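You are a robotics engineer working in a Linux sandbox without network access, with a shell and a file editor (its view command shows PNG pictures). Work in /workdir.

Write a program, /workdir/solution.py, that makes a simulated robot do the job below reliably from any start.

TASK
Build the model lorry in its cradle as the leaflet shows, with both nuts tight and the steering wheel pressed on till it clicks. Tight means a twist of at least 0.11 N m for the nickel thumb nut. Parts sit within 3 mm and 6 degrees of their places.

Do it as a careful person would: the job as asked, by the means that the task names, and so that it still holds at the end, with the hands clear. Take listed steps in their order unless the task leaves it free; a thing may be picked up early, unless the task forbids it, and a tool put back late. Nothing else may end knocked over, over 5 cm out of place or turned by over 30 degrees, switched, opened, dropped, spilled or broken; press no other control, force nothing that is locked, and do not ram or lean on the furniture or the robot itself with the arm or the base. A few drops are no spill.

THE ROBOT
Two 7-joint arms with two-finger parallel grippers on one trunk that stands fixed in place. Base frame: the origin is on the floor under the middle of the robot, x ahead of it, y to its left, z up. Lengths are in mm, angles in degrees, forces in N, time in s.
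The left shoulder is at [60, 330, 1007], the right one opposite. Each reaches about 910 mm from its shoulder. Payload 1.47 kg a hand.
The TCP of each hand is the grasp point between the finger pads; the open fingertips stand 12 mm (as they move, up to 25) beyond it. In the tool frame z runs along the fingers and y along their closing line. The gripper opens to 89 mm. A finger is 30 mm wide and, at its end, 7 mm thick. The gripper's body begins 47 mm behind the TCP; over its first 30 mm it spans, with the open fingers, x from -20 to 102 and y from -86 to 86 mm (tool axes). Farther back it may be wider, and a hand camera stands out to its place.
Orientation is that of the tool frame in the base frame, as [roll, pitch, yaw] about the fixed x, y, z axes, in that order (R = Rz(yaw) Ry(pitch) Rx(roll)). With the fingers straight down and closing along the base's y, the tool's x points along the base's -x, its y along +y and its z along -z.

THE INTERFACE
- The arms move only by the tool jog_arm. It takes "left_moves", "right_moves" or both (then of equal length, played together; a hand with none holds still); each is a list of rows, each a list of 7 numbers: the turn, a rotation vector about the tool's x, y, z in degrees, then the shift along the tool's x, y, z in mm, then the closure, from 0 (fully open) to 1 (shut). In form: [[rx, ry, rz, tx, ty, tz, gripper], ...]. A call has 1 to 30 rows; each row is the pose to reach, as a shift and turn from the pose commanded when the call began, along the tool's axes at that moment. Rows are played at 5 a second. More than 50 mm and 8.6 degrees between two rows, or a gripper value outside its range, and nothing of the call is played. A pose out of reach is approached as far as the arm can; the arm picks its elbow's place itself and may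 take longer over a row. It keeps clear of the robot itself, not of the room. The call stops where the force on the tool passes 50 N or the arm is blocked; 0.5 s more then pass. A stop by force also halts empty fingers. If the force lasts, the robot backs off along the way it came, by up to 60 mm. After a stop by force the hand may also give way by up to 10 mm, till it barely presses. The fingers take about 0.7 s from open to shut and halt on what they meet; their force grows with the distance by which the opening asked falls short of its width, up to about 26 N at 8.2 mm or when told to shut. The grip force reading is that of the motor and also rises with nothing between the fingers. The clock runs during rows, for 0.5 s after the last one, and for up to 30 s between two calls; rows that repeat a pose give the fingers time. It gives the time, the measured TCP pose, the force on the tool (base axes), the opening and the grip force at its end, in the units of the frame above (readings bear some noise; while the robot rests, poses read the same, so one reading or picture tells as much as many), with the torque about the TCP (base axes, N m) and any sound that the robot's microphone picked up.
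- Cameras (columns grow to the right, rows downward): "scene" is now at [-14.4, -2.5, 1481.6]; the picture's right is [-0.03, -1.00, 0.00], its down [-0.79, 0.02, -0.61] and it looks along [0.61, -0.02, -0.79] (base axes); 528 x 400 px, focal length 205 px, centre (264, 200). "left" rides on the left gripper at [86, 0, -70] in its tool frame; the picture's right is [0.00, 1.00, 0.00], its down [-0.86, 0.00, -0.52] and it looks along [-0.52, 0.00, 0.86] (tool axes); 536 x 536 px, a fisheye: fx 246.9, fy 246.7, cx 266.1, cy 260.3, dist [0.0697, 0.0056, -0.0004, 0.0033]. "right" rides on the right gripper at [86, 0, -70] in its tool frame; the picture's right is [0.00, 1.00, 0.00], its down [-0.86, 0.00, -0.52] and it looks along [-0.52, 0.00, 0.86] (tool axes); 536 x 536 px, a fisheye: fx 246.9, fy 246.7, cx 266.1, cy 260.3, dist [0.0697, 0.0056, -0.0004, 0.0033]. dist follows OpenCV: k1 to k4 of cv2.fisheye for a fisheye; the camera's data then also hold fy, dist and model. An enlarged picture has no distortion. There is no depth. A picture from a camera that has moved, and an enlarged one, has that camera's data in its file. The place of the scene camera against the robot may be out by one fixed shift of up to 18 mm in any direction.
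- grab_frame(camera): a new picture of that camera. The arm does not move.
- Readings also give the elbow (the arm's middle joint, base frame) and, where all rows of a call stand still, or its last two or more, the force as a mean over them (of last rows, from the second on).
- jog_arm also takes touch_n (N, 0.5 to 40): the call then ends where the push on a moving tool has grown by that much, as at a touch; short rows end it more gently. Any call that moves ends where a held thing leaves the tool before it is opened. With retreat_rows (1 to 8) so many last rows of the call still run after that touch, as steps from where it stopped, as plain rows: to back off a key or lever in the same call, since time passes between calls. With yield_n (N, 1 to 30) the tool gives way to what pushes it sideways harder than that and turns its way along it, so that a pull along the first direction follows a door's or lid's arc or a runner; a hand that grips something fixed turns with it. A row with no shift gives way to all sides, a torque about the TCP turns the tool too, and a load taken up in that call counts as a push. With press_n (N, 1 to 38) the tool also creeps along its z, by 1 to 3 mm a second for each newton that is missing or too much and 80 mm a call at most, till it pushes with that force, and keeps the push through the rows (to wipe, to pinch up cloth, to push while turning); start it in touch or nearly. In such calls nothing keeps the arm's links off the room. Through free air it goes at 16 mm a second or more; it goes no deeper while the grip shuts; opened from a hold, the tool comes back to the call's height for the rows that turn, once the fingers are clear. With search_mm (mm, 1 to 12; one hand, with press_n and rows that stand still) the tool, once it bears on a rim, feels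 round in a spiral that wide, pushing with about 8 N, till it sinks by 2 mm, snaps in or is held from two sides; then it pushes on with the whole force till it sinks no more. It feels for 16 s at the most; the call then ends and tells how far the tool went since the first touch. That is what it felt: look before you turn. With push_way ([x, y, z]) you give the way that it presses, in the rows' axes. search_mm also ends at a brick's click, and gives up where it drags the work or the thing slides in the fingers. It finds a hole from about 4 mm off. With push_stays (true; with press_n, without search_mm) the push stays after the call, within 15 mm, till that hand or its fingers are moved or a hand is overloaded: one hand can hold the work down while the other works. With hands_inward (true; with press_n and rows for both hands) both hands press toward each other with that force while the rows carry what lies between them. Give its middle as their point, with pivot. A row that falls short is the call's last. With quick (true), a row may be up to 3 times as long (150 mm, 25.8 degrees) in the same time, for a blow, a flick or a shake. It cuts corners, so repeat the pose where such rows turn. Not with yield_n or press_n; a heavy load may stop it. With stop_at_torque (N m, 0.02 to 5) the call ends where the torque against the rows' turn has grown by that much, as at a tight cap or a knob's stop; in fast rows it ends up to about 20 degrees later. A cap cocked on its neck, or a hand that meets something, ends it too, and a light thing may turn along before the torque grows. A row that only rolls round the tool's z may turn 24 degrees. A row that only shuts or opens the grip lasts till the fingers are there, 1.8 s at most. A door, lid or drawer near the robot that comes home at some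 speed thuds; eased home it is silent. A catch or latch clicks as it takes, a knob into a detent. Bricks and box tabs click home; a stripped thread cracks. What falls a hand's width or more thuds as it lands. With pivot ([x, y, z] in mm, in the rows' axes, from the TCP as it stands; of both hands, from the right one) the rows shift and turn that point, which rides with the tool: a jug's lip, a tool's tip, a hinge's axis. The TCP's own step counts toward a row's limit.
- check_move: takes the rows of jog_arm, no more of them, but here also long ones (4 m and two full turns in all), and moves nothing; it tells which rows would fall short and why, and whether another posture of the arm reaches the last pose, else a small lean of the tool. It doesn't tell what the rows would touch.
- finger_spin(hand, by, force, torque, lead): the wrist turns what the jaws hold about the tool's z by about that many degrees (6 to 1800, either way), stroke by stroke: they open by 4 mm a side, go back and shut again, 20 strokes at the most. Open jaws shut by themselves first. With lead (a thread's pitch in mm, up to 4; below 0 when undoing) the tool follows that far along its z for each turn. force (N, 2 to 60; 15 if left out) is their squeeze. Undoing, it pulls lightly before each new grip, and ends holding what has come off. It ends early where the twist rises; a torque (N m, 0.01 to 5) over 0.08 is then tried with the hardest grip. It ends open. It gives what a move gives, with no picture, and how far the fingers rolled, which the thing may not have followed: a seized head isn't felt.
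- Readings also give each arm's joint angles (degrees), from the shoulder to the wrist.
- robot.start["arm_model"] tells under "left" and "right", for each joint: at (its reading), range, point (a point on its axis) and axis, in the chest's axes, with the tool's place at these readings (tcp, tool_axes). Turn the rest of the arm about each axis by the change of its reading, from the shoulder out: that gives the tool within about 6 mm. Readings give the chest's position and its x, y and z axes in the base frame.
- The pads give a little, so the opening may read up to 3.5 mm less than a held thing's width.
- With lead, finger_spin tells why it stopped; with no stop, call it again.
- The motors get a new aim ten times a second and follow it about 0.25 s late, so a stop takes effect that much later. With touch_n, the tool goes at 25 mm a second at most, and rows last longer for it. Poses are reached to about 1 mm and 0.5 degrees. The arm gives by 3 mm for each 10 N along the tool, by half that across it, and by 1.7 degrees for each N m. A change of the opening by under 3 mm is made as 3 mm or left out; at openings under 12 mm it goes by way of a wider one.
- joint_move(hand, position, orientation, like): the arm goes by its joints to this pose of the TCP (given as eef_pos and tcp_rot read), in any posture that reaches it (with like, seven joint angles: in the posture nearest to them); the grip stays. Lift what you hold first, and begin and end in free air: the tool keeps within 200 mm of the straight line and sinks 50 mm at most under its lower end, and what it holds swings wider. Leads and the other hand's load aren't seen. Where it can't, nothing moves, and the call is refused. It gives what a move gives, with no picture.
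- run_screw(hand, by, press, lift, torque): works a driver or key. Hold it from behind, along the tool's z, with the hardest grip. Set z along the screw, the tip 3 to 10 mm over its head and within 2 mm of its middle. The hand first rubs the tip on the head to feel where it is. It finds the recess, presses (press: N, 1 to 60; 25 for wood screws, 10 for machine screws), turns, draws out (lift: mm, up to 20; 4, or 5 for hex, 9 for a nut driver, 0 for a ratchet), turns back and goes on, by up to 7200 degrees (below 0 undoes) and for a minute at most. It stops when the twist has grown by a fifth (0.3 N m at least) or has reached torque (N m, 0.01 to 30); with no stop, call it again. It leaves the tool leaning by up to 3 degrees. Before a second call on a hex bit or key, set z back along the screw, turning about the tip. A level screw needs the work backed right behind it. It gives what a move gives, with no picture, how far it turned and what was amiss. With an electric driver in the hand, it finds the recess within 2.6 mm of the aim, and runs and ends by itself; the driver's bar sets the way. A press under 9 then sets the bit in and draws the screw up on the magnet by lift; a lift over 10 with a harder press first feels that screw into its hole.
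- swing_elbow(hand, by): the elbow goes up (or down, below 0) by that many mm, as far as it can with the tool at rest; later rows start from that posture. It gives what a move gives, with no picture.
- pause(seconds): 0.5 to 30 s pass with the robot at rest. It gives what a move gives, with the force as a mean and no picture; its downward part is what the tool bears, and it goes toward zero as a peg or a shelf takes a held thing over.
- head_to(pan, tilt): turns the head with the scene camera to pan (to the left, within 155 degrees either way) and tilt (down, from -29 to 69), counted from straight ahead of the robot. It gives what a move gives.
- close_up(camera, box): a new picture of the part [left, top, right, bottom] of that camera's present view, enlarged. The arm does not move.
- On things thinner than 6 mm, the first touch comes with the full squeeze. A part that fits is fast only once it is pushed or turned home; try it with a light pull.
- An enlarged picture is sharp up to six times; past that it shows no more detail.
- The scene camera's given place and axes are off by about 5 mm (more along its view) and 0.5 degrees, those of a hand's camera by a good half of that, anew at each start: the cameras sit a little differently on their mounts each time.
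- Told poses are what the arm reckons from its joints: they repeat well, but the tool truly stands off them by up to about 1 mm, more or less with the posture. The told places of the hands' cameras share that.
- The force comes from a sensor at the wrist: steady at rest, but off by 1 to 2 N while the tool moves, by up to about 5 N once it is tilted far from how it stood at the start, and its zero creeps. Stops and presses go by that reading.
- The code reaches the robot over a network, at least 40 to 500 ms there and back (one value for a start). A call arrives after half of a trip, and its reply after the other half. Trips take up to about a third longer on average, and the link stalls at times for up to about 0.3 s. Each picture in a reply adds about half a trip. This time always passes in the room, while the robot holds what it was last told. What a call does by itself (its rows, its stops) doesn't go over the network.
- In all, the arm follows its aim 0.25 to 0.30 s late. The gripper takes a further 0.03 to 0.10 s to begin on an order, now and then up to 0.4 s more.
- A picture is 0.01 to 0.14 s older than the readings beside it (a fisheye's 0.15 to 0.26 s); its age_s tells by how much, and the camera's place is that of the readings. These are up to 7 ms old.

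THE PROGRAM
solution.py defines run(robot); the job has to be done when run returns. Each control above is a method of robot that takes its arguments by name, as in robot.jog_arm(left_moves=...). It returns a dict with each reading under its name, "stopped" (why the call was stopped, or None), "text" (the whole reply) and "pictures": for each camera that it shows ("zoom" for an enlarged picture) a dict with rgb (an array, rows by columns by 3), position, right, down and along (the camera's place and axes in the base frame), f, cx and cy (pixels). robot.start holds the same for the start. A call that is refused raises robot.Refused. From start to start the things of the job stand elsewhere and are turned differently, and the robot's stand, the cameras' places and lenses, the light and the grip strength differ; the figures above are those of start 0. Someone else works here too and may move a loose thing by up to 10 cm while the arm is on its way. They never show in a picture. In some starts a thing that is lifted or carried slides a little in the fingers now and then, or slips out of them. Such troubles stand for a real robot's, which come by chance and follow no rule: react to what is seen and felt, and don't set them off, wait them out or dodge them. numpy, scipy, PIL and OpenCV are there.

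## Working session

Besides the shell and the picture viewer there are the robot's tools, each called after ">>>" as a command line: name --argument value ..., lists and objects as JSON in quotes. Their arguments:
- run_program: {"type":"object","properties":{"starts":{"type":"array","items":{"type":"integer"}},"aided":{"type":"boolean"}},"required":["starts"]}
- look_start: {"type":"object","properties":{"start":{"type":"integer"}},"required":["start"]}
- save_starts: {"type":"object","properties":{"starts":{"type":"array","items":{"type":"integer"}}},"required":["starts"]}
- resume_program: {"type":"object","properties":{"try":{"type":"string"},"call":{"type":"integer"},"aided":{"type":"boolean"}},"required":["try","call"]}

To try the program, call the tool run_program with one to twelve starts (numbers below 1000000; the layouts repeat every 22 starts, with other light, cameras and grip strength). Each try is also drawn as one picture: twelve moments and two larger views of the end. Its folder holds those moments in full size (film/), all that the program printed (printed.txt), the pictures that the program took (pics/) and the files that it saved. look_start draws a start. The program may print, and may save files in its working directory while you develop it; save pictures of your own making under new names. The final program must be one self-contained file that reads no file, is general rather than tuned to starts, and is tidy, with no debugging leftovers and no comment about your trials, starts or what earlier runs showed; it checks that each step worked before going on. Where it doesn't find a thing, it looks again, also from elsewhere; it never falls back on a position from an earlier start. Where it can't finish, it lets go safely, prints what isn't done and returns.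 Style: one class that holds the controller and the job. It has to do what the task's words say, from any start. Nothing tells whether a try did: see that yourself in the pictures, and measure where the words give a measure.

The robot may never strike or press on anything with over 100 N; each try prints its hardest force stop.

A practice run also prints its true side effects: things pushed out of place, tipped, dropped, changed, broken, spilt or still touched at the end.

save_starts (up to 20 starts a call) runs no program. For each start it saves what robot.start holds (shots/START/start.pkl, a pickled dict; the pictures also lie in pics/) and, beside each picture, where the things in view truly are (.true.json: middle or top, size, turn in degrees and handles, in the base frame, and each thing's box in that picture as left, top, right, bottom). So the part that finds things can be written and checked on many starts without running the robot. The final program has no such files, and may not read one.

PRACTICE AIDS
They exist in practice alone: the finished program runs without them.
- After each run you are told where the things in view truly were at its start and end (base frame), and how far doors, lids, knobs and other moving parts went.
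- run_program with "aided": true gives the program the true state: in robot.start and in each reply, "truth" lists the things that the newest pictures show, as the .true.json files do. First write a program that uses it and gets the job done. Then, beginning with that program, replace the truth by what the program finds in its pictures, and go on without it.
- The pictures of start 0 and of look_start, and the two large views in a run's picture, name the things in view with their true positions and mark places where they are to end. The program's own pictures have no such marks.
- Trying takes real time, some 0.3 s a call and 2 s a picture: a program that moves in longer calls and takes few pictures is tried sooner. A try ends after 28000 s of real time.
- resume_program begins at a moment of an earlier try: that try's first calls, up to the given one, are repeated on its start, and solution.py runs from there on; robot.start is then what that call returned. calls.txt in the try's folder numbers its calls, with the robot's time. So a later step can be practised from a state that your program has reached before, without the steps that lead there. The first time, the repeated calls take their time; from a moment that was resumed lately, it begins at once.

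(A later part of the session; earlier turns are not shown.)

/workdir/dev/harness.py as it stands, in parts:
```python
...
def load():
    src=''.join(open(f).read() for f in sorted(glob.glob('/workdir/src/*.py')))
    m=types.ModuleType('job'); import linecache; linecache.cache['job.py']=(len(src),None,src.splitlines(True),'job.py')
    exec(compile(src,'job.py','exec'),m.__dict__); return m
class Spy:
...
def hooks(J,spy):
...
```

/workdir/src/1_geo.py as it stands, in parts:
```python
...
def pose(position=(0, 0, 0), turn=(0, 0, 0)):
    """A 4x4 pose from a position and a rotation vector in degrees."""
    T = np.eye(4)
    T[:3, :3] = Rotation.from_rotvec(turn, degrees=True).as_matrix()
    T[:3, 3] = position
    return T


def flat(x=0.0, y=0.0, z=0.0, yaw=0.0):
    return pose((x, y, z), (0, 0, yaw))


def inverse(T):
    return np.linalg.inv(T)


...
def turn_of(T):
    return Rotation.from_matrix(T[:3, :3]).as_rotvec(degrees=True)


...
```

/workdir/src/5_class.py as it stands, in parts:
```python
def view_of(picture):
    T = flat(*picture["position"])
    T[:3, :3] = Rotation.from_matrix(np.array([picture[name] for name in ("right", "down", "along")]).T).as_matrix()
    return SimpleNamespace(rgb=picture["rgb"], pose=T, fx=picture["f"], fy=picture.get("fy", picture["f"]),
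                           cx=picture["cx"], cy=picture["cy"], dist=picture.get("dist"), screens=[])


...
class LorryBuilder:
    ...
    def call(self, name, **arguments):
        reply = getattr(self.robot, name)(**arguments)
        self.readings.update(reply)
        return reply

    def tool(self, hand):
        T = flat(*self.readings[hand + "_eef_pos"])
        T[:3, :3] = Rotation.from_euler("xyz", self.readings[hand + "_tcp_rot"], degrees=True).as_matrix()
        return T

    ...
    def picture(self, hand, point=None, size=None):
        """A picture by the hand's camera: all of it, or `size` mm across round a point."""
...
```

```bash
cd /workdir; grep -v "^[0-9]* [0-9]*/[0-9]* " runs/011_start15/log.txt | cut -c1-220 | head -190; tail -1 runs/011_start15/log.txt
```

```text
cradle [427.95 -10.48 746.72] 89.89937791048244 0.5625136587765561
   cal 0.62
   cal 0.57
   cal 0.58
   cal 0.54
cal right [  2.89  -1.31   1.39  -0.23  -0.14  -0.19 432.02  -5.62  90.09] 739.5 rms [0.2  0.22 0.35]
   cal 0.62
   cal 0.67
   cal 0.62
   cal 0.65
cal left [  1.89   1.08   4.69   0.05   0.54  -0.11 432.33  -5.77  90.13] 739.8 rms [0.1  0.1  0.28]
found nut [ 614.29 -277.97  739.5 ] 0.0 1.11
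found nut [ 445.03 -313.99  739.5 ] 0.1 1.1
found radiator [528.49 190.1  739.5 ] 163.1 0.98
found load bed [ 317.25 -227.82  739.5 ] 15.1 0.97
found chassis [279.82   1.97 739.5 ] 96.7 0.95
found bonnet [456.74 266.91 739.5 ] -3.8 0.95
found roof [544.91 -72.97 739.5 ] 4.7 0.92
found seat [531.27 250.25 739.5 ] -17.8 0.89
found cab [479.57 171.09 739.5 ] 5.8 0.86
found steering wheel [565.85  95.38 739.5 ] -0.0 0.84
found board holder [ 470.81 -224.16  739.5 ] 92.2 0.74
holder ways [np.float64(1.8948380732217613), np.float64(2.791922140117483)]
found wheel set [360.69 144.31 739.5 ] 163.9 0.67
found wheel set [291.21 271.66 739.5 ] 94.9 0.64
found wheel set [ 370.32 -102.44  739.5 ] 22.3 0.63
plan wheel set 37762 1 ('left', np.float64(0.8), 4, array([-0.  ,  0.  , 37.19]), array([90., -0.,  0.]), 'goal', np.int64(2), 'room', np.float64(20.0))
   refit wheel set [0.57] [-0.2  -1.55 -1.27] 0.07
plan wheel set 35338 1 ('left', np.float64(0.7), 4, array([-0.  ,  0.  , 37.19]), array([90., -0.,  0.]), 'goal', np.int64(2), 'room', np.float64(20.0))
grasp [ 0.13 -0.02  0.08] [-0.3  0.2 -0.2] 3.6
   hand wheel set 0.49 [ 1.25 -0.97  0.04] [-0.    0.51 -0.8 ]
   lorry 0.64 [-0.01 -0.42  0.1 ] [0.01 0.01 0.08]
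error [-1.26  1.75] [-0.15  0.67 -0.96]
   hand wheel set 0.49 [ 0.07 -0.04  0.09] [0.01 0.04 0.03]
   lorry 0.64 [ 0.12 -0.03 -0.21] [0. 0. 0.]
error [-0.37  2.67] [-0.17  0.23  0.07]
   hand wheel set 0.48 [-0.    0.13  0.12] [ 0.01  0.2  -0.2 ]
   lorry 0.66 [-0.01  0.19 -0.  ] [ 0.    0.01 -0.03]
error [-0.4   2.74] [ 0.27 -0.13 -0.16]
   hand wheel set 0.49 [-0.    0.06  0.05] [ 0.01  0.01 -0.09]
   lorry 0.66 [-0.04 -0.11  0.05] [ 0.    0.01 -0.  ]
error [-0.4   2.89] [-0.24 -0.06 -0.25]
down False [-0.09  0.16  1.99]
   placed wheel set 0.69 [-0.41 -0.02 -0.86] [-2.28 -0.09 -0.76]
plan wheel set 35528 1 ('right', np.float64(1.4), 4, array([-0.  ,  0.  , 37.19]), array([90., -0.,  0.]), 'goal', np.int64(0), 'room', np.float64(20.0))
   refit wheel set [0.58] [-1.25  0.38 -1.12] 0.04
plan wheel set 33450 1 ('right', np.float64(0.7), 4, array([ 0.  ,  0.  , 37.19]), array([-90.,  -0.,   0.]), 'goal', np.int64(0), 'room', np.float64(20.0))
grasp [ 0.18 -0.11 -0.36] [ 0.   -0.3  -0.09] 3.6
   hand wheel set 0.52 [ 0.12 -1.42  0.02] [-0.04  0.2   1.24]
   lorry 0.67 [0.27 0.63 0.43] [0.   0.01 0.03]
error [-0.38  0.56] [-0.04  0.11  0.98]
down False [-0.31 -0.11  2.19]
   placed wheel set 0.72 [-0.7   0.78 -2.23] [-0.87 -0.09  0.3 ]
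plan wheel set 36944 844 ('right', np.float64(2.6), 4, array([ 0.  ,  0.  , 38.19]), array([-90.,  -0.,   0.]), 'goal', np.int64(0), 'room', np.float64(2.9))
   refit wheel set [0.56] [-0.55  0.84 -1.26] 0.11
plan wheel set 34657 1686 ('right', np.float64(3.1), 4, array([ 0.  ,  0.  , 38.19]), array([-90.,  -0.,   0.]), 'goal', np.int64(0), 'room', np.float64(3.8))
grasp [ 0.39 -0.65 -0.62] [-0.   -0.01 -0.03] 3.6
   hand wheel set 0.58 [-1.46 -1.36  0.07] [-0.04  0.49  1.22]
   lorry 0.57 [-0.37 -0.27 -0.46] [-0.04  0.   -0.01]
error [ 1.37 -0.16] [-0.12  0.25  1.18]
   hand wheel set 0.55 [0.08 0.01 0.02] [0.01 0.07 0.02]
   lorry 0.56 [-0.08 -0.07 -0.15] [-0.05  0.   -0.01]
error [-0.66  1.33] [-0.11  0.3   0.18]
   hand wheel set 0.56 [-0.08  0.01  0.01] [ 0.01 -0.07 -0.03]
   lorry 0.55 [0.04 0.11 0.25] [-0.05  0.01  0.01]
error [0.21 1.23] [-0.17 -0.27 -0.34]
   hand wheel set 0.55 [ 0.04 -0.01  0.01] [ 0.01  0.03 -0.01]
   lorry 0.54 [-0.06 -0.14 -0.1 ] [-0.04  0.01  0.01]
error [-0.79  1.23] [ 0.32 -0.29  0.16]
down False [-0.06  0.26  2.65]
   placed wheel set 0.73 [-1.13 -0.08 -2.53] [-0.69 -0.16 -0.01]
plan chassis 29388 419 ('right', np.float64(2.3), 44, array([14.  ,  0.  , 39.84]), array([ 0., -0.,  0.]), 'goal', np.int64(0), 'room', np.float64(20.0))
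   refit chassis [0.8  0.62] [ 0.08  0.18 -0.38] 0.01
plan chassis 28810 335 ('right', np.float64(2.0), 44, array([14.  ,  0.  , 39.84]), array([ 0., -0.,  0.]), 'goal', np.int64(0), 'room', np.float64(20.0))
grasp [-0.15 -0.01 -0.06] [ 0.1   0.   -0.11] 44.0
   hand chassis 0.78 [ 0.6  -0.44 -0.08] [ 0.06  0.04 -0.15]
   lorry 0.53 [0.23 0.12 0.03] [ 0.01  0.03 -0.11]
error [ 0.09 -0.45] [-0.06  0.09 -0.27]
down True [-0.14  0.13  0.48]
   placed chassis 0.88 [-1.79 -0.84 -0.08] [ 0.07 -0.05  0.18]
plan load bed 11079 645 ('right', np.float64(3.9), 58, array([-0.  , -0.  , 27.71]), array([180.,  -0.,   0.]), 'goal', np.int64(0), 'room', np.float64(20.0))
   refit load bed [0.71] [-0.32 -0.17 -0.44] 0.1
plan load bed 10601 545 ('right', np.float64(3.7), 58, array([-0.  , -0.  , 27.71]), array([180.,  -0.,   0.]), 'goal', np.int64(0), 'room', np.float64(20.0))
grasp [-0.15 -0.56 -0.37] [ 0.2  -0.    0.31] 58.0
   hand load bed 0.63 [ 1.4  -0.53 -0.09] [ 0.2  -0.04 -0.17]
   lorry 0.81 [-0.26  1.02 -0.37] [-0.   -0.    0.32]
error [-0.42  0.52] [-0.16 -0.5   0.28]
down True [-0.59  0.04  0.2 ]
   placed load bed 0.8 [-0.33  0.06 -0.17] [ 0.01 -0.04  0.13]
plan nut 12 8 ('right', np.float64(3.5), 19.4, array([-0.  , -0.  , 29.15]), array([180.,  -0.,   0.]), 'goal', np.int64(0), 'room', np.float64(20.0))
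   refit nut [0.68] [-0.17  1.25  0.64] 0.0
plan nut 14 10 ('right', np.float64(3.3), 19.4, array([-0.  , -0.  , 28.15]), array([180.,  -0.,   0.]), 'goal', np.int64(0), 'room', np.float64(20.0))
grasp [ 0.32 -0.13  0.81] [0.1  0.3  0.08] 19.6
   hand nut 0.5 [-0.77 -0.89  0.05] [ 0.03 -1.26  0.03]
   lorry 0.66 [ 0.11  0.16 -0.3 ] [0.01 0.   0.22]
error [0.73 1.05] [1.06 0.38 0.17]
   hand nut 0.52 [0.61 0.31 0.21] [-0.02  0.78 -0.03]
   lorry 0.65 [-0.04 -0.07  0.19] [0.01 0.   0.02]
error [-0.83 -0.05] [-0.66 -0.42  0.15]
   hand nut 0.51 [-0.07  0.1   0.22] [-0.03  0.5  -0.01]
   lorry 0.65 [ 0.04  0.04 -0.22] [ 0.01  0.   -0.03]
error [-0.36  0.33] [-0.56 -0.17 -0.37]
down False [-0.48  0.78  8.34]
t: 367.4
left_eef_pos: [342.0, 433.7, 1098.3]
left_tcp_rot: [179.9, -0.3, 19.7]
left_force: [-0.2, -0.4, 1.0]
left_mean force: [-0.22, -0.38, 0.88]
left_ft_torque: [0.07, -0.05, -0.01]
left_gripper_width: 12.8
left_gripper_force: 0.2
left_joint angles: [9.9, -37.4, -20.1, 125.8, -12.0, 89.5, 13.4]
left_elbow: [-74.1, 371.8, 1270.1]
right_eef_pos: [434.1, -80.3, 828.3]
right_tcp_rot: [179.1, -0.2, -109.6]
right_force: [0.1, 0.1, 0.1]
right_mean force: [0.06, 0.04, 0.1]
right_ft_torque: [-0.02, 0.0, 0.0]
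right_gripper_width: 29.6
right_gripper_force: 0.1
right_joint angles: [18.3, 9.2, 15.3, 131 [0.02 0.08 5.14]
t: 435.0
left_eef_pos: [342.0, 433.7, 1098.4]
left_tcp_rot: [179.9, -0.3, 19.7]
left_force: [-0.2, -0.3, 1.0]
left_mean force: [-0.14, -0.33, 1.0]
left_ft_torque: [0.05, -0.04, 0.0]
left_gripper_width: 12.8
left_gripper_force: 0.1
left_joint angles: [9.8, -37.4, -20.1, 125.8, -12.0, 89.5, 13.4]
left_elbow: [-74.0, 371.0, 1269.9]
right_eef_pos: [434.1, -81.1, 829.6]
right_tcp_rot: [-179.0, 0.9, 34.3]
right_force: [-0.1, -0.4, 0.3]
right_mean force: [0.01, -0.14, 1.26]
right_ft_torque: [0.03, -0.02, 0.01]
right_gripper_width: 0.0
right_gripper_force: 22.6
right_joint angles: [14.1, 9.3, 19.3, 13 [ 0.02 -0.72  6.44]
   placed nut 0.62 [-0.63  0.12 -0.04] [-0.01  0.14 -0.  ]
plan nut 12 8 ('right', np.float64(3.5), 19.4, array([-0.  , -0.  , 29.15]), array([180.,  -0.,   0.]), 'goal', np.int64(0), 'room', np.float64(11.1))
   refit nut [0.66] [-0.62  0.66 -0.06] 0.0
plan nut 12 8 ('right', np.float64(3.5), 19.4, array([-0.  , -0.  , 29.15]), array([180.,  -0.,   0.]), 'goal', np.int64(0), 'room', np.float64(10.4))
grasp [ 0.6  -0.22 -0.19] [-0.    0.    0.43] 20.1
   hand nut 0.49 [ 0.57 -0.47  0.19] [-0.04  0.22  0.01]
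   lorry 0.57 [ 0.39 -0.66 -0.  ] [-0.02  0.01 -0.59]
error [-0.22  0.16] [-0.18 -0.15 -0.37]
down False [-0.32  0.29  5.33]
t: 520.9
left_eef_pos: [342.0, 433.7, 1098.4]
left_tcp_rot: [179.9, -0.3, 19.7]
left_force: [0.1, -0.4, 0.8]
left_mean force: [0.02, -0.41, 0.85]
left_ft_torque: [0.08, -0.01, 0.0]
left_gripper_width: 12.8
left_gripper_force: 0.1
left_joint angles: [9.8, -37.4, -20.0, 125.8, -12.0, 89.5, 13.4]
left_elbow: [-74.0, 371.0, 1269.9]
right_eef_pos: [432.2, -34.5, 829.3]
right_tcp_rot: [-179.3, -0.4, -119.8]
right_force: [0.6, -0.5, 0.7]
right_mean force: [-0.16, -0.32, 0.28]
right_ft_torque: [0.05, -0.02, 0.01]
right_gripper_width: 49.6
right_gripper_force: 0.0
right_joint angles: [41.5, 12.6, -2.8, [-2.22 -4.61  6.43]
t: 570.9
left_eef_pos: [342.0, 433.7, 1098.4]
left_tcp_rot: [179.9, -0.3, 19.7]
left_force: [0.0, -0.3, 0.9]
left_mean force: [0.03, -0.39, 0.96]
left_ft_torque: [0.05, -0.01, 0.0]
left_gripper_width: 12.8
left_gripper_force: 0.0
left_joint angles: [9.7, -37.4, -20.0, 125.8, -11.9, 89.5, 13.3]
left_elbow: [-74.0, 371.0, 1269.9]
right_eef_pos: [435.4, -26.5, 832.1]
right_tcp_rot: [-179.7, 0.5, 71.5]
right_force: [-0.5, -0.4, 0.4]
right_mean force: [-0.28, -0.34, 0.35]
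right_ft_torque: [0.05, -0.08, 0.02]
right_gripper_width: 0.0
right_gripper_force: 22.2
right_joint angles: [19.0, 14.6, 20.5, 1 [0.98 3.39 9.23]
   placed nut 0.65 [ 0.77  0.43 -0.07] [ 0.02  0.2  -0.01]
plan end board 52376 290 ('right', np.float64(1.3), 1.8, array([ 0. ,  0. , 45.7]), array([ 0., -0.,  0.]), 'goal', np.int64(1), 'room', np.float64(13.3))
   refit end board [0.8] [-0.24  0.73 -0.77] 0.25
plan end board 50558 244 ('right', np.float64(1.2), 1.8, array([ 0. ,  0. , 45.7]), array([ 0., -0.,  0.]), 'goal', np.int64(1), 'room', np.float64(12.5))
grasp [ 0.26  0.41 -0.33] [ 0.2   0.   -0.19] 2.0
   hand end board 0.87 [-0.11 -1.28 -0.01] [-0.14  0.25  2.33]
442 607/912 jog_a l 18  [342.2, 432.3, 1100.3] [-179.8, 0.1, 19.9] w 60.0 F [-0.2, -0.2, 1.1] [-11, -34, -6, 126, -3, 89, 4]  
```

```bash
cd /workdir; grep -v "^[0-9]* [0-9]*/[0-9]* " runs/011_start15/log.txt | cut -c1-170 | sed 's/np.float64//g;s/np.int64//g;s/array//g' | tail -n +191 | grep -v "^plan"; grep -n "finge" runs/011_start15/log.txt | cut -c1-700; cat runs/011_start15/printed.txt | head; ls runs/011_start15
```

```text
   lorry 0.67 [-0.34  2.62 -0.12] [-0.01 -0.01  0.67]
error [-0.68  2.08] [0.16 0.15 2.91]
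   hand end board 0.89 [ 0.04 -0.1  -0.  ] [0.1  0.16 0.2 ]
   lorry 0.67 [-0.26  0.   -0.08] [-0.02 -0.04 -0.03]
error [-0.67  1.01] [0.04 0.29 0.06]
   hand end board 0.88 [ 0.04 -0.06 -0.  ] [0.06 0.11 0.11]
   lorry 0.66 [ 0.27 -0.11  0.09] [-0.01 -0.04 -0.02]
error [0.38 0.96] [-0.05 -0.11  0.15]
   hand end board 0.9 [ 0.06 -0.02  0.  ] [0.06 0.08 0.02]
   lorry 0.65 [ 0.    0.01 -0.17] [-0.01 -0.03 -0.02]
error [0.4  0.95] [-0.12 -0.03  0.11]
down False [ 0.76  0.53 16.09]
   placed end board 0.89 [-0.33  0.32 -0.2 ] [-0.65 -0.03  1.66]
   refit end board [0.76] [-1.4   0.76 -0.78] 0.37
grasp [ 0.06 -0.43  0.98] [ 0.1   0.4  -0.01] 2.0
   hand end board 0.83 [-0.34 -1.25 -0.01] [-0.19  0.13  2.48]
   lorry 0.67 [-0.4   0.28 -0.11] [ 0.01 -0.02 -0.11]
error [-0.54  0.49] [0.07 0.02 2.42]
   hand end board 0.87 [ 0.08 -0.11 -0.01] [0.05 0.17 0.14]
   lorry 0.63 [-0.15  0.19 -0.11] [ 0.01 -0.02  0.03]
error [-0.18  0.48] [-0.01  0.23  0.28]
down False [-0.4  -0.38 16.11]
   placed end board 0.56 [-0.43  0.3  -0.33] [-0.42 -0.03 -0.62]
   refit side board [0.7] [-0.97  1.65  0.75] 0.27
grasp [-0.62  0.34  0.45] [-0.1  -0.1  -0.21] 2.0
   hand side board 0.66 [ 0.25 -1.46  0.  ] [ 0.37 -0.07  1.19]
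   lorry 0.62 [ 1.3  -0.57  0.85] [0.01 0.01 0.14]
error [ 2.09 -0.27] [-0.12 -0.35  0.98]
   hand side board 0.67 [ 0.07 -0.1   0.02] [ 0.19  0.16 -0.08]
   lorry 0.54 [-0.2   0.27  0.11] [ 0.01  0.   -0.17]
error [-1.61  0.59] [ 0.24 -0.59  0.26]
   hand side board 0.69 [0.02 0.05 0.02] [-0.01  0.07  0.08]
   lorry 0.57 [ 0.05 -0.28 -0.  ] [0.01 0.   0.14]
error [-0.5   0.74] [-0.28 -0.05 -0.02]
   hand side board 0.7 [-0.01  0.01  0.02] [-0.02  0.03  0.  ]
   lorry 0.57 [ 0.09  0.07 -0.01] [0.01 0.01 0.01]
error [-0.61 -0.19] [ 0.16 -0.06  0.03]
down False [ 0.05 -0.48 16.2 ]
   placed side board 0.54 [ 0.88 -0.08 -0.85] [ 0.16 -0.08 -0.09]
   refit side board [0.74] [-1.57  0.94 -0.77] 0.11
grasp [-0.42 -0.42 -0.14] [ 0.2  -0.    0.24] 2.0
   hand side board 0.68 [ 0.28 -1.4  -0.01] [0.26 0.03 1.15]
   lorry 0.65 [-0.36 -0.08 -0.54] [-0.01  0.    0.01]
error [-0.12  0.1 ] [ 0.17 -0.41  1.51]
down False [ 0.19 -0.07 16.11]
   placed side board 0.77 [ 1.23  1.03 -0.82] [0.62 0.12 0.92]
   refit seat [0.85 0.65] [ 0.59 -0.11  0.4 ] -0.13
grasp [-0.26  0.27  0.73] [-0.   -0.   -0.24] 32.0
   hand seat 0.76 [-1.46 -1.47  0.15] [-0.12 -2.    0.04]
   lorry 0.64 [ 1.41 -0.72  0.24] [-0.   -0.   -0.59]
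error [ 0.49 -0.06] [ 2.28  0.06 -0.56]
down False [-0.01 -0.72  9.58]
   placed seat 0.3 [ 0.24  0.17 -0.38] [0.01 0.07 0.11]
   refit bonnet [0.84] [-0.61 -0.22 -0.74] -0.33
grasp [-0.7  -0.35  0.94] [0.3  0.1  0.09] 32.0
   hand bonnet 0.75 [ 0.21 -1.44  0.02] [0.07 0.63 0.2 ]
   lorry 0.36 [-0.04  1.02 -0.05] [-0.01 -0.    0.06]
error [-1.07  2.85] [0.55 0.13 0.34]
   hand bonnet 0.74 [-0.04  0.02  0.01] [ 0.04 -0.01  0.07]
   lorry 0.37 [0.2  0.12 0.12] [-0.01 -0.    0.05]
error [1.22 1.45] [ 0.04  0.21 -0.04]
   hand bonnet 0.75 [-0.03 -0.03  0.03] [0.05 0.02 0.02]
   lorry 0.37 [-0.21  0.08 -0.22] [-0.01 -0.01 -0.11]
error [0.52 1.52] [-0.01 -0.23 -0.13]
   hand bonnet 0.76 [ 0.01  0.01 -0.  ] [ 0.02 -0.02 -0.03]
   lorry 0.38 [ 0.07 -0.19  0.18] [-0.   -0.    0.12]
error [1.06 1.  ] [ 0.02  0.26 -0.02]
down True [-0.08  0.19  0.61]
   placed bonnet 0.83 [-1.05  0.02  0.5 ] [ 0.03 -0.3   0.24]
   refit radiator [0.89] [-0.41 -0.23 -0.72] -0.35
grasp [-0.05 -0.15  0.38] [-0.1  -0.2   0.43] 36.0
   hand radiator 0.71 [-0.61  0.18 -0.17] [-0.1   0.09  0.24]
   lorry 0.39 [-0.95 -1.04 -0.14] [-0.01  0.   -0.02]
error [-2.21  0.26] [ 0.28 -0.03  0.5 ]
   hand radiator 0.71 [ 0.09 -0.   -0.12] [-0.03 -0.12 -0.07]
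   lorry 0.39 [0.1  0.27 0.05] [ 0.    0.01 -0.06]
error [-1.41  0.42] [-0.1   0.01 -0.13]
   hand radiator 0.72 [ 0.04  0.01 -0.06] [ 0.    0.05 -0.09]
   lorry 0.41 [-0.18 -0.12  0.19] [0.   0.01 0.02]
error [-2.2   1.21] [ 0.34 -0.03 -0.21]
   hand radiator 0.71 [ 0.05 -0.   -0.06] [ 0.01 -0.02  0.1 ]
   lorry 0.41 [ 0.04 -0.07  0.02] [ 0.01  0.01 -0.03]
error [-2.25  1.33] [-0.15  0.   -0.12]
down True [ 0.09 -0.04  0.21]
   placed radiator 0.91 [-0.13 -0.07 -0.45] [ 0.09 -0.04 -0.02]
   refit steering wheel [0.89] [-1.4   0.15 -0.09] 0.0
grasp [0.27 0.6  0.12] [ 0.03  0.2  -0.19] 18.9
   hand steering wheel 0.67 [ 1.69 -1.45  0.19] [-0.04  1.39 -0.  ]
   lorry 0.36 [ 0.51  0.44 -0.59] [ 0.01 -0.02  0.1 ]
error [-0.64  3.84] [ 1.41 -0.03 -0.08]
   hand steering wheel 0.71 [-0.04  0.01  0.09] [-0.02  0.26 -0.02]
   lorry 0.35 [-0.34  0.18  0.34] [-0.   -0.02 -0.  ]
error [0.21 1.07] [ 0.45  0.07 -0.17]
   hand steering wheel 0.69 [-0.06 -0.    0.06] [0.01 0.02 0.02]
   lorry 0.36 [0.13 0.05 0.22] [-0.01 -0.02 -0.08]
error [1.24 1.47] [-0.34 -0.37  0.25]
   hand steering wheel 0.72 [-0.05  0.01  0.06] [-0.01 -0.04 -0.01]
   lorry 0.35 [-0.1   0.29 -0.44] [-0.01 -0.02  0.1 ]
error [1.05 1.5 ] [ 0.15  0.06 -0.19]
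down False [0.37 0.2  6.35]
press [ 1.27 -3.   -0.65]
   placed steering wheel 0.81 [-2.26 -0.33 -1.16] [ 0.04 -0.23 -0.01]
   refit cab [0.83] [-0.41 -0.72 -0.41] -0.1
grasp [ 0.09 -0.18 -0.3 ] [-0.3  -0.1  -0.34] 47.9
   hand cab 0.76 [-0.15 -0.97  0.19] [-0.39  0.13  0.2 ]
   lorry 0.52 [-0.28 -2.58  0.12] [-0.03 -0.01 -0.02]
error [-0.47 -2.14] [ 0.16 -0.36 -0.09]
   hand cab 0.76 [-0.03  0.03  0.04] [-0.05 -0.   -0.  ]
   lorry 0.5 [0.07 0.05 0.33] [-0.03 -0.   -0.01]
error [0.64 1.41] [0.18 0.07 0.39]
   hand cab 0.77 [-0.03  0.    0.01] [-0.01 -0.02 -0.02]
   lorry 0.5 [ 0.24 -0.08 -0.27] [-0.02 -0.01  0.02]
error [0.65 1.43] [-0.33  0.12 -0.11]
   hand cab 0.75 [ 0.03  0.02 -0.01] [-0.02  0.03  0.02]
   lorry 0.5 [-0.58  0.11 -0.03] [-0.02 -0.01  0.03]
error [0.76 1.61] [ 0.17 -0.38 -0.07]
down False [ 0.21  0.54 25.17]
   placed cab 0.37 [ 0.4  -0.11  1.36] [-0.25  0.4   0.15]
   refit roof [0.84] [-0.52  0.64 -0.84] 0.06
grasp [-0.37 -0.28  0.63] [-0.1  -0.2  -0.18] 52.0
   hand roof 0.62 [-0.32 -1.49 -0.25] [ 0.04 -0.53  0.03]
   lorry 0.26 [-2.36  3.81  1.39] [0.   0.   0.32]
error [-4.74  9.85] [-0.02  0.81  0.69]
   hand roof 0.63 [ 0.05 -0.03 -0.21] [ 0.04 -0.3   0.07]
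   lorry 0.17 [-2.55  4.12  0.86] [-0.    0.    0.01]
error [-0.08  3.73] [-0.18  0.07  0.22]
   hand roof 0.69 [-0.51  0.01 -1.41] [ 0.01 -6.71  0.21]
   lorry 0.21 [-0.5   1.35  1.41] [-0.   -0.   -1.83]
error [0.59 5.17] [-6.44  0.04  0.23]
   hand roof 0.43 [ 0.97  0.32 -0.37] [-0.07 -1.52 -0.67]
   lorry 0.26 [-0.72  3.42  0.02] [-0.    0.   -0.02]
error [1.63 7.49] [-1.34 -0.46 -0.69]
down False [-0.84 -3.79 16.41]
   placed roof 0.3 [ 1.42 -0.03  1.74] [ 0.06  0.13 -0.35]
247:189 204/367 finge r 0 {'by': 1440, 'force': 15, 'torque': 0.15, 'lead': 0.8} [434.1, -80.3, 828.3] [179.1, -0.2, -109.6] w 29.6 F [0.1, 0.1, 0.1] [18, 9, 15, 131, -3, 41, 145]  {'fingers rolled': 1130.0, 'strokes': 7}
266:190 244/435 finge r 0 {'by': 1440, 'force': 15, 'torque': 0.15, 'lead': 0.8} [434.1, -81.1, 829.6] [-179.0, 0.9, 34.3] w 0.0 F [-0.1, -0.4, 0.3] [14, 9, 19, 131, -3, 41, 1] the grip shut on nothing {'fingers rolled': 809.0, 'strokes': 6}
307:207 308/521 finge r 0 {'by': 1440, 'force': 15, 'torque': 0.15, 'lead': 0.8} [432.2, -34.5, 829.3] [-179.3, -0.4, -119.8] w 49.6 F [0.6, -0.5, 0.7] [42, 13, -3, 126, 0, 42, 159]  {'fingers rolled': 995.0, 'strokes': 7}
326:208 338/571 finge r 0 {'by': 1440, 'force': 15, 'torque': 0.15, 'lead': 0.8} [435.4, -26.5, 832.1] [-179.7, 0.5, 71.5] w 0.0 F [-0.5, -0.4, 0.4] [19, 15, 20, 124, -7, 44, -27] the grip shut on nothing {'fingers rolled': 275.0, 'strokes': 4}
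calls.txt
dbg
film
film.png
log.txt
pics
printed.txt
solution.py
survey.pkl
```

```bash
cd /workdir; grep -n "" runs/011_start15/log.txt | sed 's/np.float64//g;s/np.int64//g;s/array//g' | awk -F: '$1>=88 && $1<=125' | cut -c1-200; sed -n 58,75p runs/011_start15/calls.txt | cut -c1-400
```

```text
88:79 77/151 jog_a l 1  [432.3, -75.1, 798.9] [-179.9, -0.2, 0.3] w 3.6 F [-0.2, -0.1, -0.1] [40, 28, 8, 109, -6, 43, 52]  
89:   hand wheel set 0.49 [ 1.25 -0.97  0.04] [-0.    0.51 -0.8 ]
90:   lorry 0.64 [-0.01 -0.42  0.1 ] [0.01 0.01 0.08]
91:error [-1.26  1.75] [-0.15  0.67 -0.96]
92:81 78/152 jog_a l 1  [431.3, -76.2, 796.7] [-179.8, 0.3, -0.7] w 3.6 F [0.0, -0.2, -0.1] [40, 28, 9, 109, -6, 44, 51]  
93:82 79/153 jog_a l 1  [431.2, -76.1, 796.9] [-179.8, 0.3, -0.7] w 3.6 F [0.0, -0.3, 0.1] [40, 28, 9, 109, -6, 44, 51]  
94:   hand wheel set 0.49 [ 0.07 -0.04  0.09] [0.01 0.04 0.03]
95:   lorry 0.64 [ 0.12 -0.03 -0.21] [0. 0. 0.]
96:error [-0.37  2.67] [-0.17  0.23  0.07]
97:84 80/154 jog_a l 1  [431.3, -76.1, 796.7] [179.7, 0.8, -0.7] w 3.6 F [-0.2, -0.2, 0.0] [39, 28, 9, 109, -5, 44, 50]  
98:85 80/155 jog_a l 1  [431.3, -76.0, 796.7] [179.7, 0.8, -0.7] w 3.6 F [0.0, -0.2, 0.0] [39, 28, 9, 109, -5, 44, 50]  
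99:   hand wheel set 0.48 [-0.    0.13  0.12] [ 0.01  0.2  -0.2 ]
100:   lorry 0.66 [-0.01  0.19 -0.  ] [ 0.    0.01 -0.03]
101:error [-0.4   2.74] [ 0.27 -0.13 -0.16]
102:87 81/156 jog_a l 1  [431.3, -76.0, 796.5] [-179.8, 0.8, -0.7] w 3.6 F [0.0, -0.1, -0.1] [39, 29, 9, 108, -6, 44, 50]  
103:88 81/156 jog_a l 1  [431.4, -76.1, 796.6] [-179.8, 0.8, -0.7] w 3.6 F [0.0, -0.2, 0.0] [39, 29, 9, 108, -6, 44, 50]  
104:   hand wheel set 0.49 [-0.    0.06  0.05] [ 0.01  0.01 -0.09]
105:   lorry 0.66 [-0.04 -0.11  0.05] [ 0.    0.01 -0.  ]
106:error [-0.4   2.89] [-0.24 -0.06 -0.25]
107:90 83/158 jog_a l 1  [431.5, -75.0, 798.0] [179.7, 0.8, -1.2] w 3.6 F [-0.1, -0.1, -0.1] [39, 28, 9, 109, -5, 44, 49]  
108:91 83/159 jog_a l 6 {'touch_n': 2} [431.2, -75.6, 789.0] [-179.8, 0.8, -0.7] w 3.6 F [-0.8, 0.1, 0.1] [39, 29, 9, 108, -6, 43, 50] stopped in row 6 (left hand): the force on the tool changed by as
109:down False [-0.09  0.16  1.99]
110:92 84/160 jog_a l 2  [431.2, -75.6, 789.0] [-179.8, 0.8, -0.7] w 12.8 F [0.1, -0.1, 0.5] [39, 29, 9, 108, -6, 43, 50]  
111:93 84/161 jog_a l 1  [430.6, -75.2, 810.6] [-179.8, 0.8, -0.8] w 12.8 F [0.0, -0.2, -0.1] [39, 27, 9, 108, -5, 46, 50]  
112:   placed wheel set 0.69 [-0.41 -0.02 -0.86] [-2.28 -0.09 -0.76]
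113:plan wheel set 35528 1 ('right', (1.4), 4, ([-0.  ,  0.  , 37.19]), ([90., -0.,  0.]), 'goal', (0), 'room', (20.0))
114:95 88/165 jog_a l 1  [430.5, -76.1, 817.1] [-179.8, 0.8, -0.7] w 12.8 F [-0.1, 0.0, 0.3] [39, 26, 9, 108, -5, 47, 50]  
115:96 89/169 jog_a l 18  [341.9, 434.3, 1098.1] [179.9, -0.3, 19.7] w 12.8 F [-0.1, -0.2, 0.3] [10, -38, -20, 126, -12, 90, 13]  
116:97 89/170 jog_a r 1  [210.8, -590.4, 1098.6] [-179.9, 0.1, -59.8] w 88.7 F [0.2, -0.1, 0.0] [-157, 62, 139, 122, -38, 108, 46]  
117:98 91/176 jog_a r 26  [290.2, 272.0, 810.4] [-179.8, 0.2, 5.0] w 50.0 F [-0.1, -0.5, 0.2] [-90, -48, 150, 79, 26, 60, 50]  
118:   refit wheel set [0.58] [-1.25  0.38 -1.12] 0.04
119:plan wheel set 33450 1 ('right', (0.7), 4, ([ 0.  ,  0.  , 37.19]), ([-90.,  -0.,   0.]), 'goal', (0), 'room', (20.0))
120:100 95/180 jog_a r 2  [290.4, 271.6, 810.4] [179.6, -0.2, 4.9] w 18.9 F [-0.1, -0.1, -0.3] [-90, -48, 150, 79, 25, 60, 51]  
121:101 96/182 jog_a r 1 {'touch_n': 3} [289.9, 272.6, 781.9] [-179.9, 0.2, 4.9] w 18.9 F [0.2, 0.0, 0.3] [-90, -51, 150, 79, 27, 57, 49]  
122:102 96/183 jog_a r 3 {'touch_n': 3} [290.5, 271.9, 775.6] [180.0, -0.3, 4.9] w 18.9 F [0.0, 0.1, -0.1] [-90, -51, 150, 80, 27, 56, 49]  
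123:103 96/184 jog_a r 2  [289.6, 271.9, 775.2] [180.0, -0.3, 4.9] w 3.6 F [-0.2, -0.2, 0.0] [-90, -51, 150, 80, 27, 56, 50]  
124:grasp [ 0.18 -0.11 -0.36] [ 0.   -0.3  -0.09] 3.6
125:104 97/185 jog_a r 1  [290.3, 272.2, 806.1] [-179.9, -0.3, 4.9] w 3.6 F [0.0, -0.2, -0.3] [-89, -49, 149, 79, 27, 59, 50]  
58 96.8 s close_up
59 97.8 s jog_arm
60 101.2 s jog_arm
61 101.2 s close_up
62 102.2 s jog_arm
63 105.8 s jog_arm
64 105.9 s close_up
65 106.9 s jog_arm
66 109.0 s jog_arm
67 112.0 s jog_arm
68 115.5 s jog_arm
69 116.5 s jog_arm
70 135.6 s jog_arm
71 137.6 s jog_arm
72 137.6 s close_up
73 142.4 s jog_arm
74 144.1 s jog_arm
75 145.1 s jog_arm
```

```bash
cd /workdir; ls runs/011_start15/pics | head -60 | tr '\n' ' '; cat > /tmp/a.py <<'E'
import sys,json,re,glob,pickle,numpy as np
sys.path.insert(0,'dev'); import harness; J=harness.load()
st=pickle.load(open('shots/15/start.pkl','rb'))
for h in ('left','right'):
    p=st['pictures'][h]; T=J.flat(*st[h+'_eef_pos']); T[:3,:3]=J.Rotation.from_euler('xyz',st[h+'_tcp_rot'],degrees=True).as_matrix()
    M=J.inverse(T)@J.view_of(p).pose; print(h,M[:3,3],J.turn_of(M),p['position'],p['right'])
E
python3 /tmp/a.py; ls runs/011_start15/pics | wc -l; cat runs/011_start15/pics/080*.json; cat runs/011_start15/pics/083*.json
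```

```text
000_left.json 000_left.png 000_right.json 000_right.png 000_scene.json 000_scene.png 013_left.json 013_left.png 014_zoom.json 014_zoom.png 018_left.json 018_left.png 019_zoom.json 019_zoom.png 025_right.json 025_right.png 027_zoom.json 027_zoom.png 030_right.json 030_right.png 031_zoom.json 031_zoom.png 035_right.json 035_right.png 036_zoom.json 036_zoom.png 039_right.json 039_right.png 040_zoom.json 040_zoom.png 044_zoom.json 044_zoom.png 048_zoom.json 048_zoom.png 051_zoom.json 051_zoom.png 055_zoom.json 055_zoom.png 069_zoom.json 069_zoom.png 072_zoom.json 072_zoom.png 076_zoom.json 076_zoom.png 080_zoom.json 080_zoom.png 090_zoom.json 090_zoom.png 099_zoom.json 099_zoom.png 103_zoom.json 103_zoom.png 106_zoom.json 106_zoom.png 109_zoom.json 109_zoom.png 115_zoom.json 115_zoom.png 121_zoom.json 121_zoom.png left [ 86.1   -1.35 -70.5 ] [-24.39 -24.35  87.61] [ 368.3   87.  1092.6] [-0.  1.  0.]
right [ 86.2   -0.62 -70.2 ] [-24.42 -24.37  87.55] [ 323.  -217.1 1137.3] [-0.  1. -0.]
208
{"position": [443.8, 78.7, 980.1], "right": [0.9922, -0.1244, -0.0014], "down": [-0.1057, -0.8491, 0.5176], "along": [-0.0656, -0.5134, -0.8556], "f": 450.4, "cx": 265.4, "cy": 379.1, "age_s": 0.173}cat: 'runs/011_start15/pics/083*.json': No such file or directory
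```

```bash
cd /workdir; cat > /tmp/a.py <<'E'
import sys,json,re,glob,pickle,numpy as np
sys.path.insert(0,'dev'); import harness; J=harness.load()
L=[l for l in open('runs/011_start15/log.txt') if re.match(r'\d+ \d+/\d+ ',l)]
R={}
for l in L:
    m=re.match(r'(\d+) \S+ \S+ (\w) \d+ (?:\{.*?\})? ?(\[.*?\]) (\[.*?\])',l)
    R[int(m[1])]=(m[2],eval(m[3]),eval(m[4]))
calls=[l.split() for l in open('runs/011_start15/calls.txt')]
pc=[int(c[0]) for c in calls if c[0].isdigit() and c[-1] in('close_up','grab_frame')]
fs=sorted(glob.glob('runs/011_start15/pics/*.json'))[3:]
print(len(pc),len(fs))
for n,f in list(zip(pc,fs))[:44]:
    k=max(i for i in R if i<=n); h,p,r=R[k]
    T=J.flat(*p); T[:3,:3]=J.Rotation.from_euler('xyz',r,degrees=True).as_matrix()
    d=json.load(open(f)); d['rgb']=None; M=J.inverse(T)@J.view_of(d).pose
    print(n,k,h,f[-14:],M[:3,3],J.turn_of(M),r)
E
python3 /tmp/a.py
```

```text
101 101
10 9 l /013_left.json [ 86.91   1.13 -70.38] [-24.41 -24.4   87.6 ] [-179.8, -15.2, -17.7]
11 9 l /014_zoom.json [ 86.88   1.04 -70.39] [-24.41 -24.4   87.59] [-179.8, -15.2, -17.7]
14 13 l /018_left.json [ 86.89   0.98 -70.54] [-24.45 -24.45  87.57] [179.9, -14.8, -9.2]
15 13 l /019_zoom.json [ 86.82   1.   -70.67] [-24.44 -24.43  87.58] [179.9, -14.8, -9.2]
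20 19 r 025_right.json [ 86.28   0.84 -69.95] [-24.38 -24.47  87.56] [179.9, -15.0, 30.1]
21 19 r /027_zoom.json [ 86.26   0.92 -70.06] [-24.37 -24.46  87.58] [179.9, -15.0, 30.1]
24 23 r 030_right.json [ 85.9    0.54 -70.45] [-24.36 -24.43  87.52] [179.8, -15.1, 46.7]
25 23 r /031_zoom.json [ 85.94   0.61 -70.34] [-24.37 -24.44  87.52] [179.8, -15.1, 46.7]
28 27 r 035_right.json [ 86.34   0.49 -69.67] [-24.43 -24.4   87.52] [179.9, -14.7, 5.2]
29 27 r /036_zoom.json [ 86.26   0.28 -69.69] [-24.43 -24.39  87.5 ] [179.9, -14.7, 5.2]
32 31 r 039_right.json [ 86.12   0.51 -70.22] [-24.41 -24.41  87.59] [179.9, -14.9, 9.7]
33 31 r /040_zoom.json [ 86.12   0.51 -70.22] [-24.41 -24.41  87.59] [179.9, -14.9, 9.7]
36 35 r /044_zoom.json [ 87.     0.04 -70.26] [-24.4  -24.37  87.55] [-179.8, 0.3, -83.9]
39 38 r /048_zoom.json [ 86.16   0.22 -70.1 ] [-24.44 -24.44  87.6 ] [179.9, -0.2, 1.0]
42 41 r /051_zoom.json [ 85.59   0.23 -69.9 ] [-24.42 -24.45  87.59] [180.0, -0.2, 81.6]
45 44 r /055_zoom.json [ 86.08  -0.44 -70.  ] [-24.37 -24.41  87.55] [180.0, -0.2, 166.3]
55 54 l /069_zoom.json [ 86.14  -0.93 -70.5 ] [-24.39 -24.37  87.56] [179.9, 0.0, -167.0]
58 57 l /072_zoom.json [ 87.41  -0.28 -70.35] [-24.43 -24.32  87.59] [-179.9, -0.1, -82.4]
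61 60 l /076_zoom.json [ 86.59   1.36 -70.8 ] [-24.39 -24.4   87.55] [-179.9, 0.0, -1.8]
64 63 l /080_zoom.json [ 85.16   0.88 -70.9 ] [-24.36 -24.5   87.6 ] [180.0, 0.0, 82.9]
72 71 l /090_zoom.json [ 85.17   0.59 -70.8 ] [-24.34 -24.45  87.58] [179.7, 0.2, 73.9]
80 79 l /099_zoom.json [ 86.24   1.33 -70.7 ] [-24.38 -24.42  87.58] [-179.9, -0.2, 0.3]
83 82 l /103_zoom.json [ 86.56   1.19 -70.56] [-24.43 -24.34  87.59] [-179.8, 0.3, -0.7]
86 85 l /106_zoom.json [ 86.64   1.1  -70.51] [-24.44 -24.42  87.59] [179.7, 0.8, -0.7]
89 88 l /109_zoom.json [ 86.45   1.19 -70.62] [-24.4  -24.38  87.59] [-179.8, 0.8, -0.7]
94 93 l /115_zoom.json [ 86.94   1.22 -71.43] [-24.45 -24.32  87.53] [-179.8, 0.8, -0.8]
99 98 r /121_zoom.json [ 86.3   0.8 -69.7] [-24.47 -24.41  87.63] [-179.8, 0.2, 5.0]
107 106 r /130_zoom.json [ 86.28   0.43 -69.95] [-24.42 -24.38  87.63] [-179.9, 0.1, 0.5]
112 111 r /136_zoom.json [ 86.29   0.29 -69.95] [-24.43 -24.39  87.51] [-179.9, 0.1, 1.2]
115 114 r /140_zoom.json [ 86.92   0.14 -70.26] [-24.46 -24.29  87.56] [179.8, 0.3, -67.5]
123 122 r /149_zoom.json [ 86.35   0.58 -70.3 ] [-24.41 -24.46  87.54] [-179.9, 0.2, 0.2]
126 125 r /153_zoom.json [ 86.26   0.69 -70.1 ] [-24.44 -24.45  87.53] [-179.9, 0.2, 1.2]
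129 128 r /156_zoom.json [ 86.46   0.55 -70.36] [-24.46 -24.43  87.54] [-179.8, 0.7, 1.7]
132 131 r /159_zoom.json [ 86.24   0.69 -70.21] [-24.43 -24.39  87.56] [179.7, 0.8, 1.2]
137 136 r /164_zoom.json [ 86.06   0.29 -70.15] [-24.38 -24.42  87.52] [-179.9, 0.3, 1.6]
140 139 r /168_zoom.json [ 85.8   -0.29 -70.35] [-24.31 -24.45  87.57] [-179.7, 0.1, 96.4]
148 147 r /176_zoom.json [ 85.8    0.04 -70.1 ] [-24.36 -24.41  87.57] [179.8, 0.0, 90.2]
153 152 r /182_zoom.json [ 85.84  -0.31 -70.05] [-24.39 -24.44  87.52] [179.8, 0.3, 90.1]
156 155 r /185_zoom.json [ 85.69   0.47 -69.7 ] [-24.49 -24.44  87.5 ] [180.0, 0.2, 14.8]
164 163 r /194_zoom.json [ 85.65   0.   -70.3 ] [-24.34 -24.44  87.52] [-179.8, -0.2, 90.1]
169 168 r /199_zoom.json [ 85.85  -0.06 -70.3 ] [-24.41 -24.4   87.52] [179.8, -0.2, 90.6]
172 171 r /203_zoom.json [ 85.76  -0.03 -69.4 ] [-24.42 -24.46  87.6 ] [179.9, 0.2, 90.3]
180 179 r /211_zoom.json [ 85.82  -0.14 -70.15] [-24.3  -24.4   87.57] [-179.9, -0.1, 120.8]
183 182 r /214_zoom.json [ 85.61  -0.37 -70.32] [-24.28 -24.42  87.55] [179.9, -1.2, 120.8]
```

```bash
cd /workdir; cat > solution.py <<'E'
import sys; sys.path.insert(0,'/workdir/dev')
import harness, numpy as np
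def run(robot):
    J=harness.load(); spy=harness.Spy(robot); harness.hooks(J,spy); b=J.LorryBuilder(spy)
    h='right'
    def state(): 
        v=b.picture(h); return b.tool(h),v.pose@J.inverse(J.flat(*(86,0,-70))@np.block([[b.mount[h][:3,:3],np.zeros((3,1))],[np.zeros((1,3)),np.ones((1,1))]]))
    b.call('jog_arm',right_moves=[[0,0,0,0,0,5,0]])
    A,C=state()
    tests=[[0,0,0,d,0,0,0] for d in (.2,.2,.4,.6,.8,1.2,1.4,1.6,2.3,-.3,-.6,-.9,-1.4,-2.7,10.4,10.6)]+[[0,0,0,0,d,0,0] for d in (.3,.7,1.4,-1.4)]+[[0,0,0,0,0,d,0] for d in (.3,.7,1.4,-1.4)]+[[d,0,0,0,0,0,0] for d in (.1,.2,.3,.7,-.8,-.4)]
    tests=[([t],{}) for t in tests]+[([[0,.5,0,0,0,0,0]],dict(pivot=[0,0,-40])),([[0,-.5,0,0,0,0,0]],{}),([[0,0,0,.3,0,0,0]],dict(touch_n=5)),([[0,0,0,.3,0,0,0]],dict(pivot=[0,0,0])),([[0,0,0,.3*i,0,0,0] for i in range(1,6)],{}),([[0,0,0,.3,.3,0,0]],dict(yield_n=20)),([[0,0,0,.3,.3,0,0]],dict(quick=True))]
    for rows,o in tests:
        r=b.call('jog_arm',right_moves=rows,**o); A2,C2=state()
        d=J.inverse(A)@A2; e=J.inverse(C)@C2
        print(rows[-1][:6],o or '','read',d[:3,3].round(1),J.turn_of(d).round(1),'cam',e[:3,3].round(1),J.turn_of(e).round(1),'off',(A2-C2)[:3,3].round(1)); A,C=A2,C2
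    print(r['text'][-900:])
E
```

```text
(no output)
```

>>> run_program --starts '[15]'

```text
start 15: the program ran to its end; ended at 34 s after 76 calls; force stops 0; side effects: none; picture: runs/012_start15/film.png
truly, at the start (base frame, mm): wheel set middle [360.0, 145.0, 759.0], turned -16.0 degrees; wheel set middle [291.0, 273.0, 759.0], turned 95.0 degrees; wheel set middle [370.0, -102.0, 759.0], turned 22.0 degrees; lorry chassis middle [280.0, 3.0, 767.0], turned -83.0 degrees; brass radiator middle [528.0, 190.0, 757.0], turned -17.0 degrees; teal bonnet middle [456.0, 267.0, 755.0], turned 176.0 degrees; red seat middle [531.0, 251.0, 753.0], turned 162.0 degrees; cream cab middle [479.0, 171.0, 769.0], turned -174.0 degrees; teal cab roof middle [544.0, -72.0, 747.0], turned 5.0 degrees; load bed middle [318.0, -227.0, 753.0], turned 15.0 degrees; side board middle [416.0, -225.0, 758.0], turned -88.0 degrees; side board middle [452.0, -224.0, 758.0], turned -88.0 degrees; end board middle [488.0, -222.0, 758.0], turned -88.0 degrees; end board middle [524.0, -221.0, 758.0], turned -88.0 degrees; steering wheel middle [566.0, 96.0, 744.0], turned -61.0 degrees; nickel thumb nut middle [614.0, -277.0, 745.0], turned 58.0 degrees
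truly, at the end (base frame, mm): wheel set middle [360.0, 145.0, 759.0], turned -16.0 degrees; wheel set middle [291.0, 273.0, 759.0], turned 95.0 degrees; wheel set middle [370.0, -102.0, 759.0], turned 22.0 degrees; lorry chassis middle [280.0, 3.0, 767.0], turned -83.0 degrees; brass radiator middle [528.0, 190.0, 757.0], turned -17.0 degrees; teal bonnet middle [456.0, 267.0, 755.0], turned 176.0 degrees; red seat middle [531.0, 251.0, 753.0], turned 162.0 degrees; cream cab middle [479.0, 171.0, 769.0], turned -174.0 degrees; teal cab roof middle [544.0, -72.0, 747.0], turned 5.0 degrees; load bed middle [318.0, -227.0, 753.0], turned 15.0 degrees; side board middle [416.0, -225.0, 758.0], turned -88.0 degrees; side board middle [452.0, -224.0, 758.0], turned -88.0 degrees; end board middle [488.0, -222.0, 758.0], turned -88.0 degrees; end board middle [524.0, -221.0, 758.0], turned -88.0 degrees; steering wheel middle [566.0, 96.0, 744.0], turned -61.0 degrees; nickel thumb nut middle [614.0, -277.0, 745.0], turned 58.0 degrees
  0. -0.] off [ 0.2  0.5 -0.1]
[0, 0, 0, 0, 0, -1.4]  read [-0.1  0.2 -1.1] [ 0.  -0.1  0. ] cam [ 0.1 -0.2 -1.2] [-0. -0.  0.] off [ 0.4  0.9 -0.2]
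[0.1, 0, 0, 0, 0, 0]  read [0.  0.  0.1] [ 0.   0.1 -0. ] cam [0.  0.1 0.1] [ 0.  0. -0.] off [ 0.4  0.8 -0.2]
[0.2, 0, 0, 0, 0, 0]  read [0. 0. 0.] [-0.  0. -0.] cam [ 0.  -0.1  0. ] [-0.  0.  0.] off [ 0.4  0.9 -0.2]
[0.3, 0, 0, 0, 0, 0]  read [ 0.   0.1 -0.1] [ 0.5 -0.  -0. ] cam [0.2 0.4 0.1] [0.5 0.  0. ] off [ 0.6  0.6 -0. ]
[0.7, 0, 0, 0, 0, 0]  read [ 0.  -0.3  0.1] [ 0.7  0.1 -0. ] cam [-0.3 -0.2  0. ] [0.7 0.1 0.1] off [ 0.3  0.5 -0.1]
[-0.8, 0, 0, 0, 0, 0]  read [-0.1  0.3 -0. ] [-0.7 -0.1  0. ] cam [-0.1  0.3 -0. ] [-0.7 -0.1 -0.1] off [ 0.2  0.5 -0.2]
[-0.4, 0, 0, 0, 0, 0]  read [ 0.2 -0.1  0.1] [-0.5  0.   0. ] cam [ 0.2 -0.2 -0. ] [-0.5 -0.   0. ] off [ 0.2  0.7 -0.3]
[0, 0.5, 0, 0, 0, 0] {'pivot': [0, 0, -40]} read [ 0.4 -0.  -0.1] [-0.1  0.4 -0. ] cam [0.6 0.  0.1] [-0.   0.5  0. ] off [ 0.4  0.7 -0.1]
[0, -0.5, 0, 0, 0, 0]  read [0.3 0.1 0.1] [ 0.1 -0.4  0. ] cam [ 0.   0.1 -0. ] [ 0.  -0.5 -0. ] off [ 0.1  0.7 -0.2]
[0, 0, 0, 0.3, 0, 0] {'touch_n': 5} read [-0.1 -0.1 -0.1] [-0. -0.  0.] cam [-0.  -0.  -0.1] [ 0. -0.  0.] off [ 0.2  0.6 -0.2]
[0, 0, 0, 0.3, 0, 0] {'pivot': [0, 0, 0]} read [ 1.2 -0.1 -0.1] [-0. -0.  0.] cam [ 1.   0.2 -0.1] [ 0. -0. -0.] off [-0.   0.3 -0.2]
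[0, 0, 0, 1.5, 0, 0]  read [ 0.8  0.3 -0. ] [-0. -0.  0.] cam [1.  0.  0.1] [-0.  0. -0.] off [ 0.2  0.6 -0.1]
[0, 0, 0, 0.3, 0.3, 0] {'yield_n': 20} read [ 0. -0.  0.] [-0. -0.  0.] cam [-0. -0. -0.] [ 0. -0. -0.] off [ 0.2  0.6 -0.1]
[0, 0, 0, 0.3, 0.3, 0] {'quick': True} read [1.1 0.  0.1] [-0. -0.  0.] cam [ 1.1  0.  -0. ] [-0. -0.  0.] off [ 0.2  0.6 -0.2]
t: 34.1
left_eef_pos: [454.3, 88.5, 1022.1]
left_tcp_rot: [-180.0, 0.0, -179.9]
left_force: [0.0, 0.1, 0.0]
left_ft_torque: [-0.03, 0.0, 0.0]
left_gripper_width: 88.7
left_gripper_force: 0.0
left_joint angles: [28.6, -3.0, 2.8, 111.2, 0.1, 71.8, -148.6]
left_elbow: [91.0, 310.1, 1302.1]
right_eef_pos: [381.9, -215.4, 1061.1]
right_tcp_rot: [-179.9, 0.0, 180.0]
right_force: [0.1, -0.2, 0.1]
right_ft_torque: [0.02, 0.0, 0.0]
right_gripper_width: 88.7
right_gripper_force: 0.0
right_joint angles: [75.8, -38.7, -40.4, 125.7, -24.0, 86.1, -136.1]
right_elbow: [56.0, -485.9, 1261.0]
right joints allow a turn about the tool's z of: [360.0, -90.0]
chest position: [-0.0, 0.1, 1007.0]
chest axes: [[1.0, 0.0, 0.0], [0.0, 1.0, 0.0], [0.0, 0.0, 1.0]]
head pan, tilt: [-5.0, 59.0]
```

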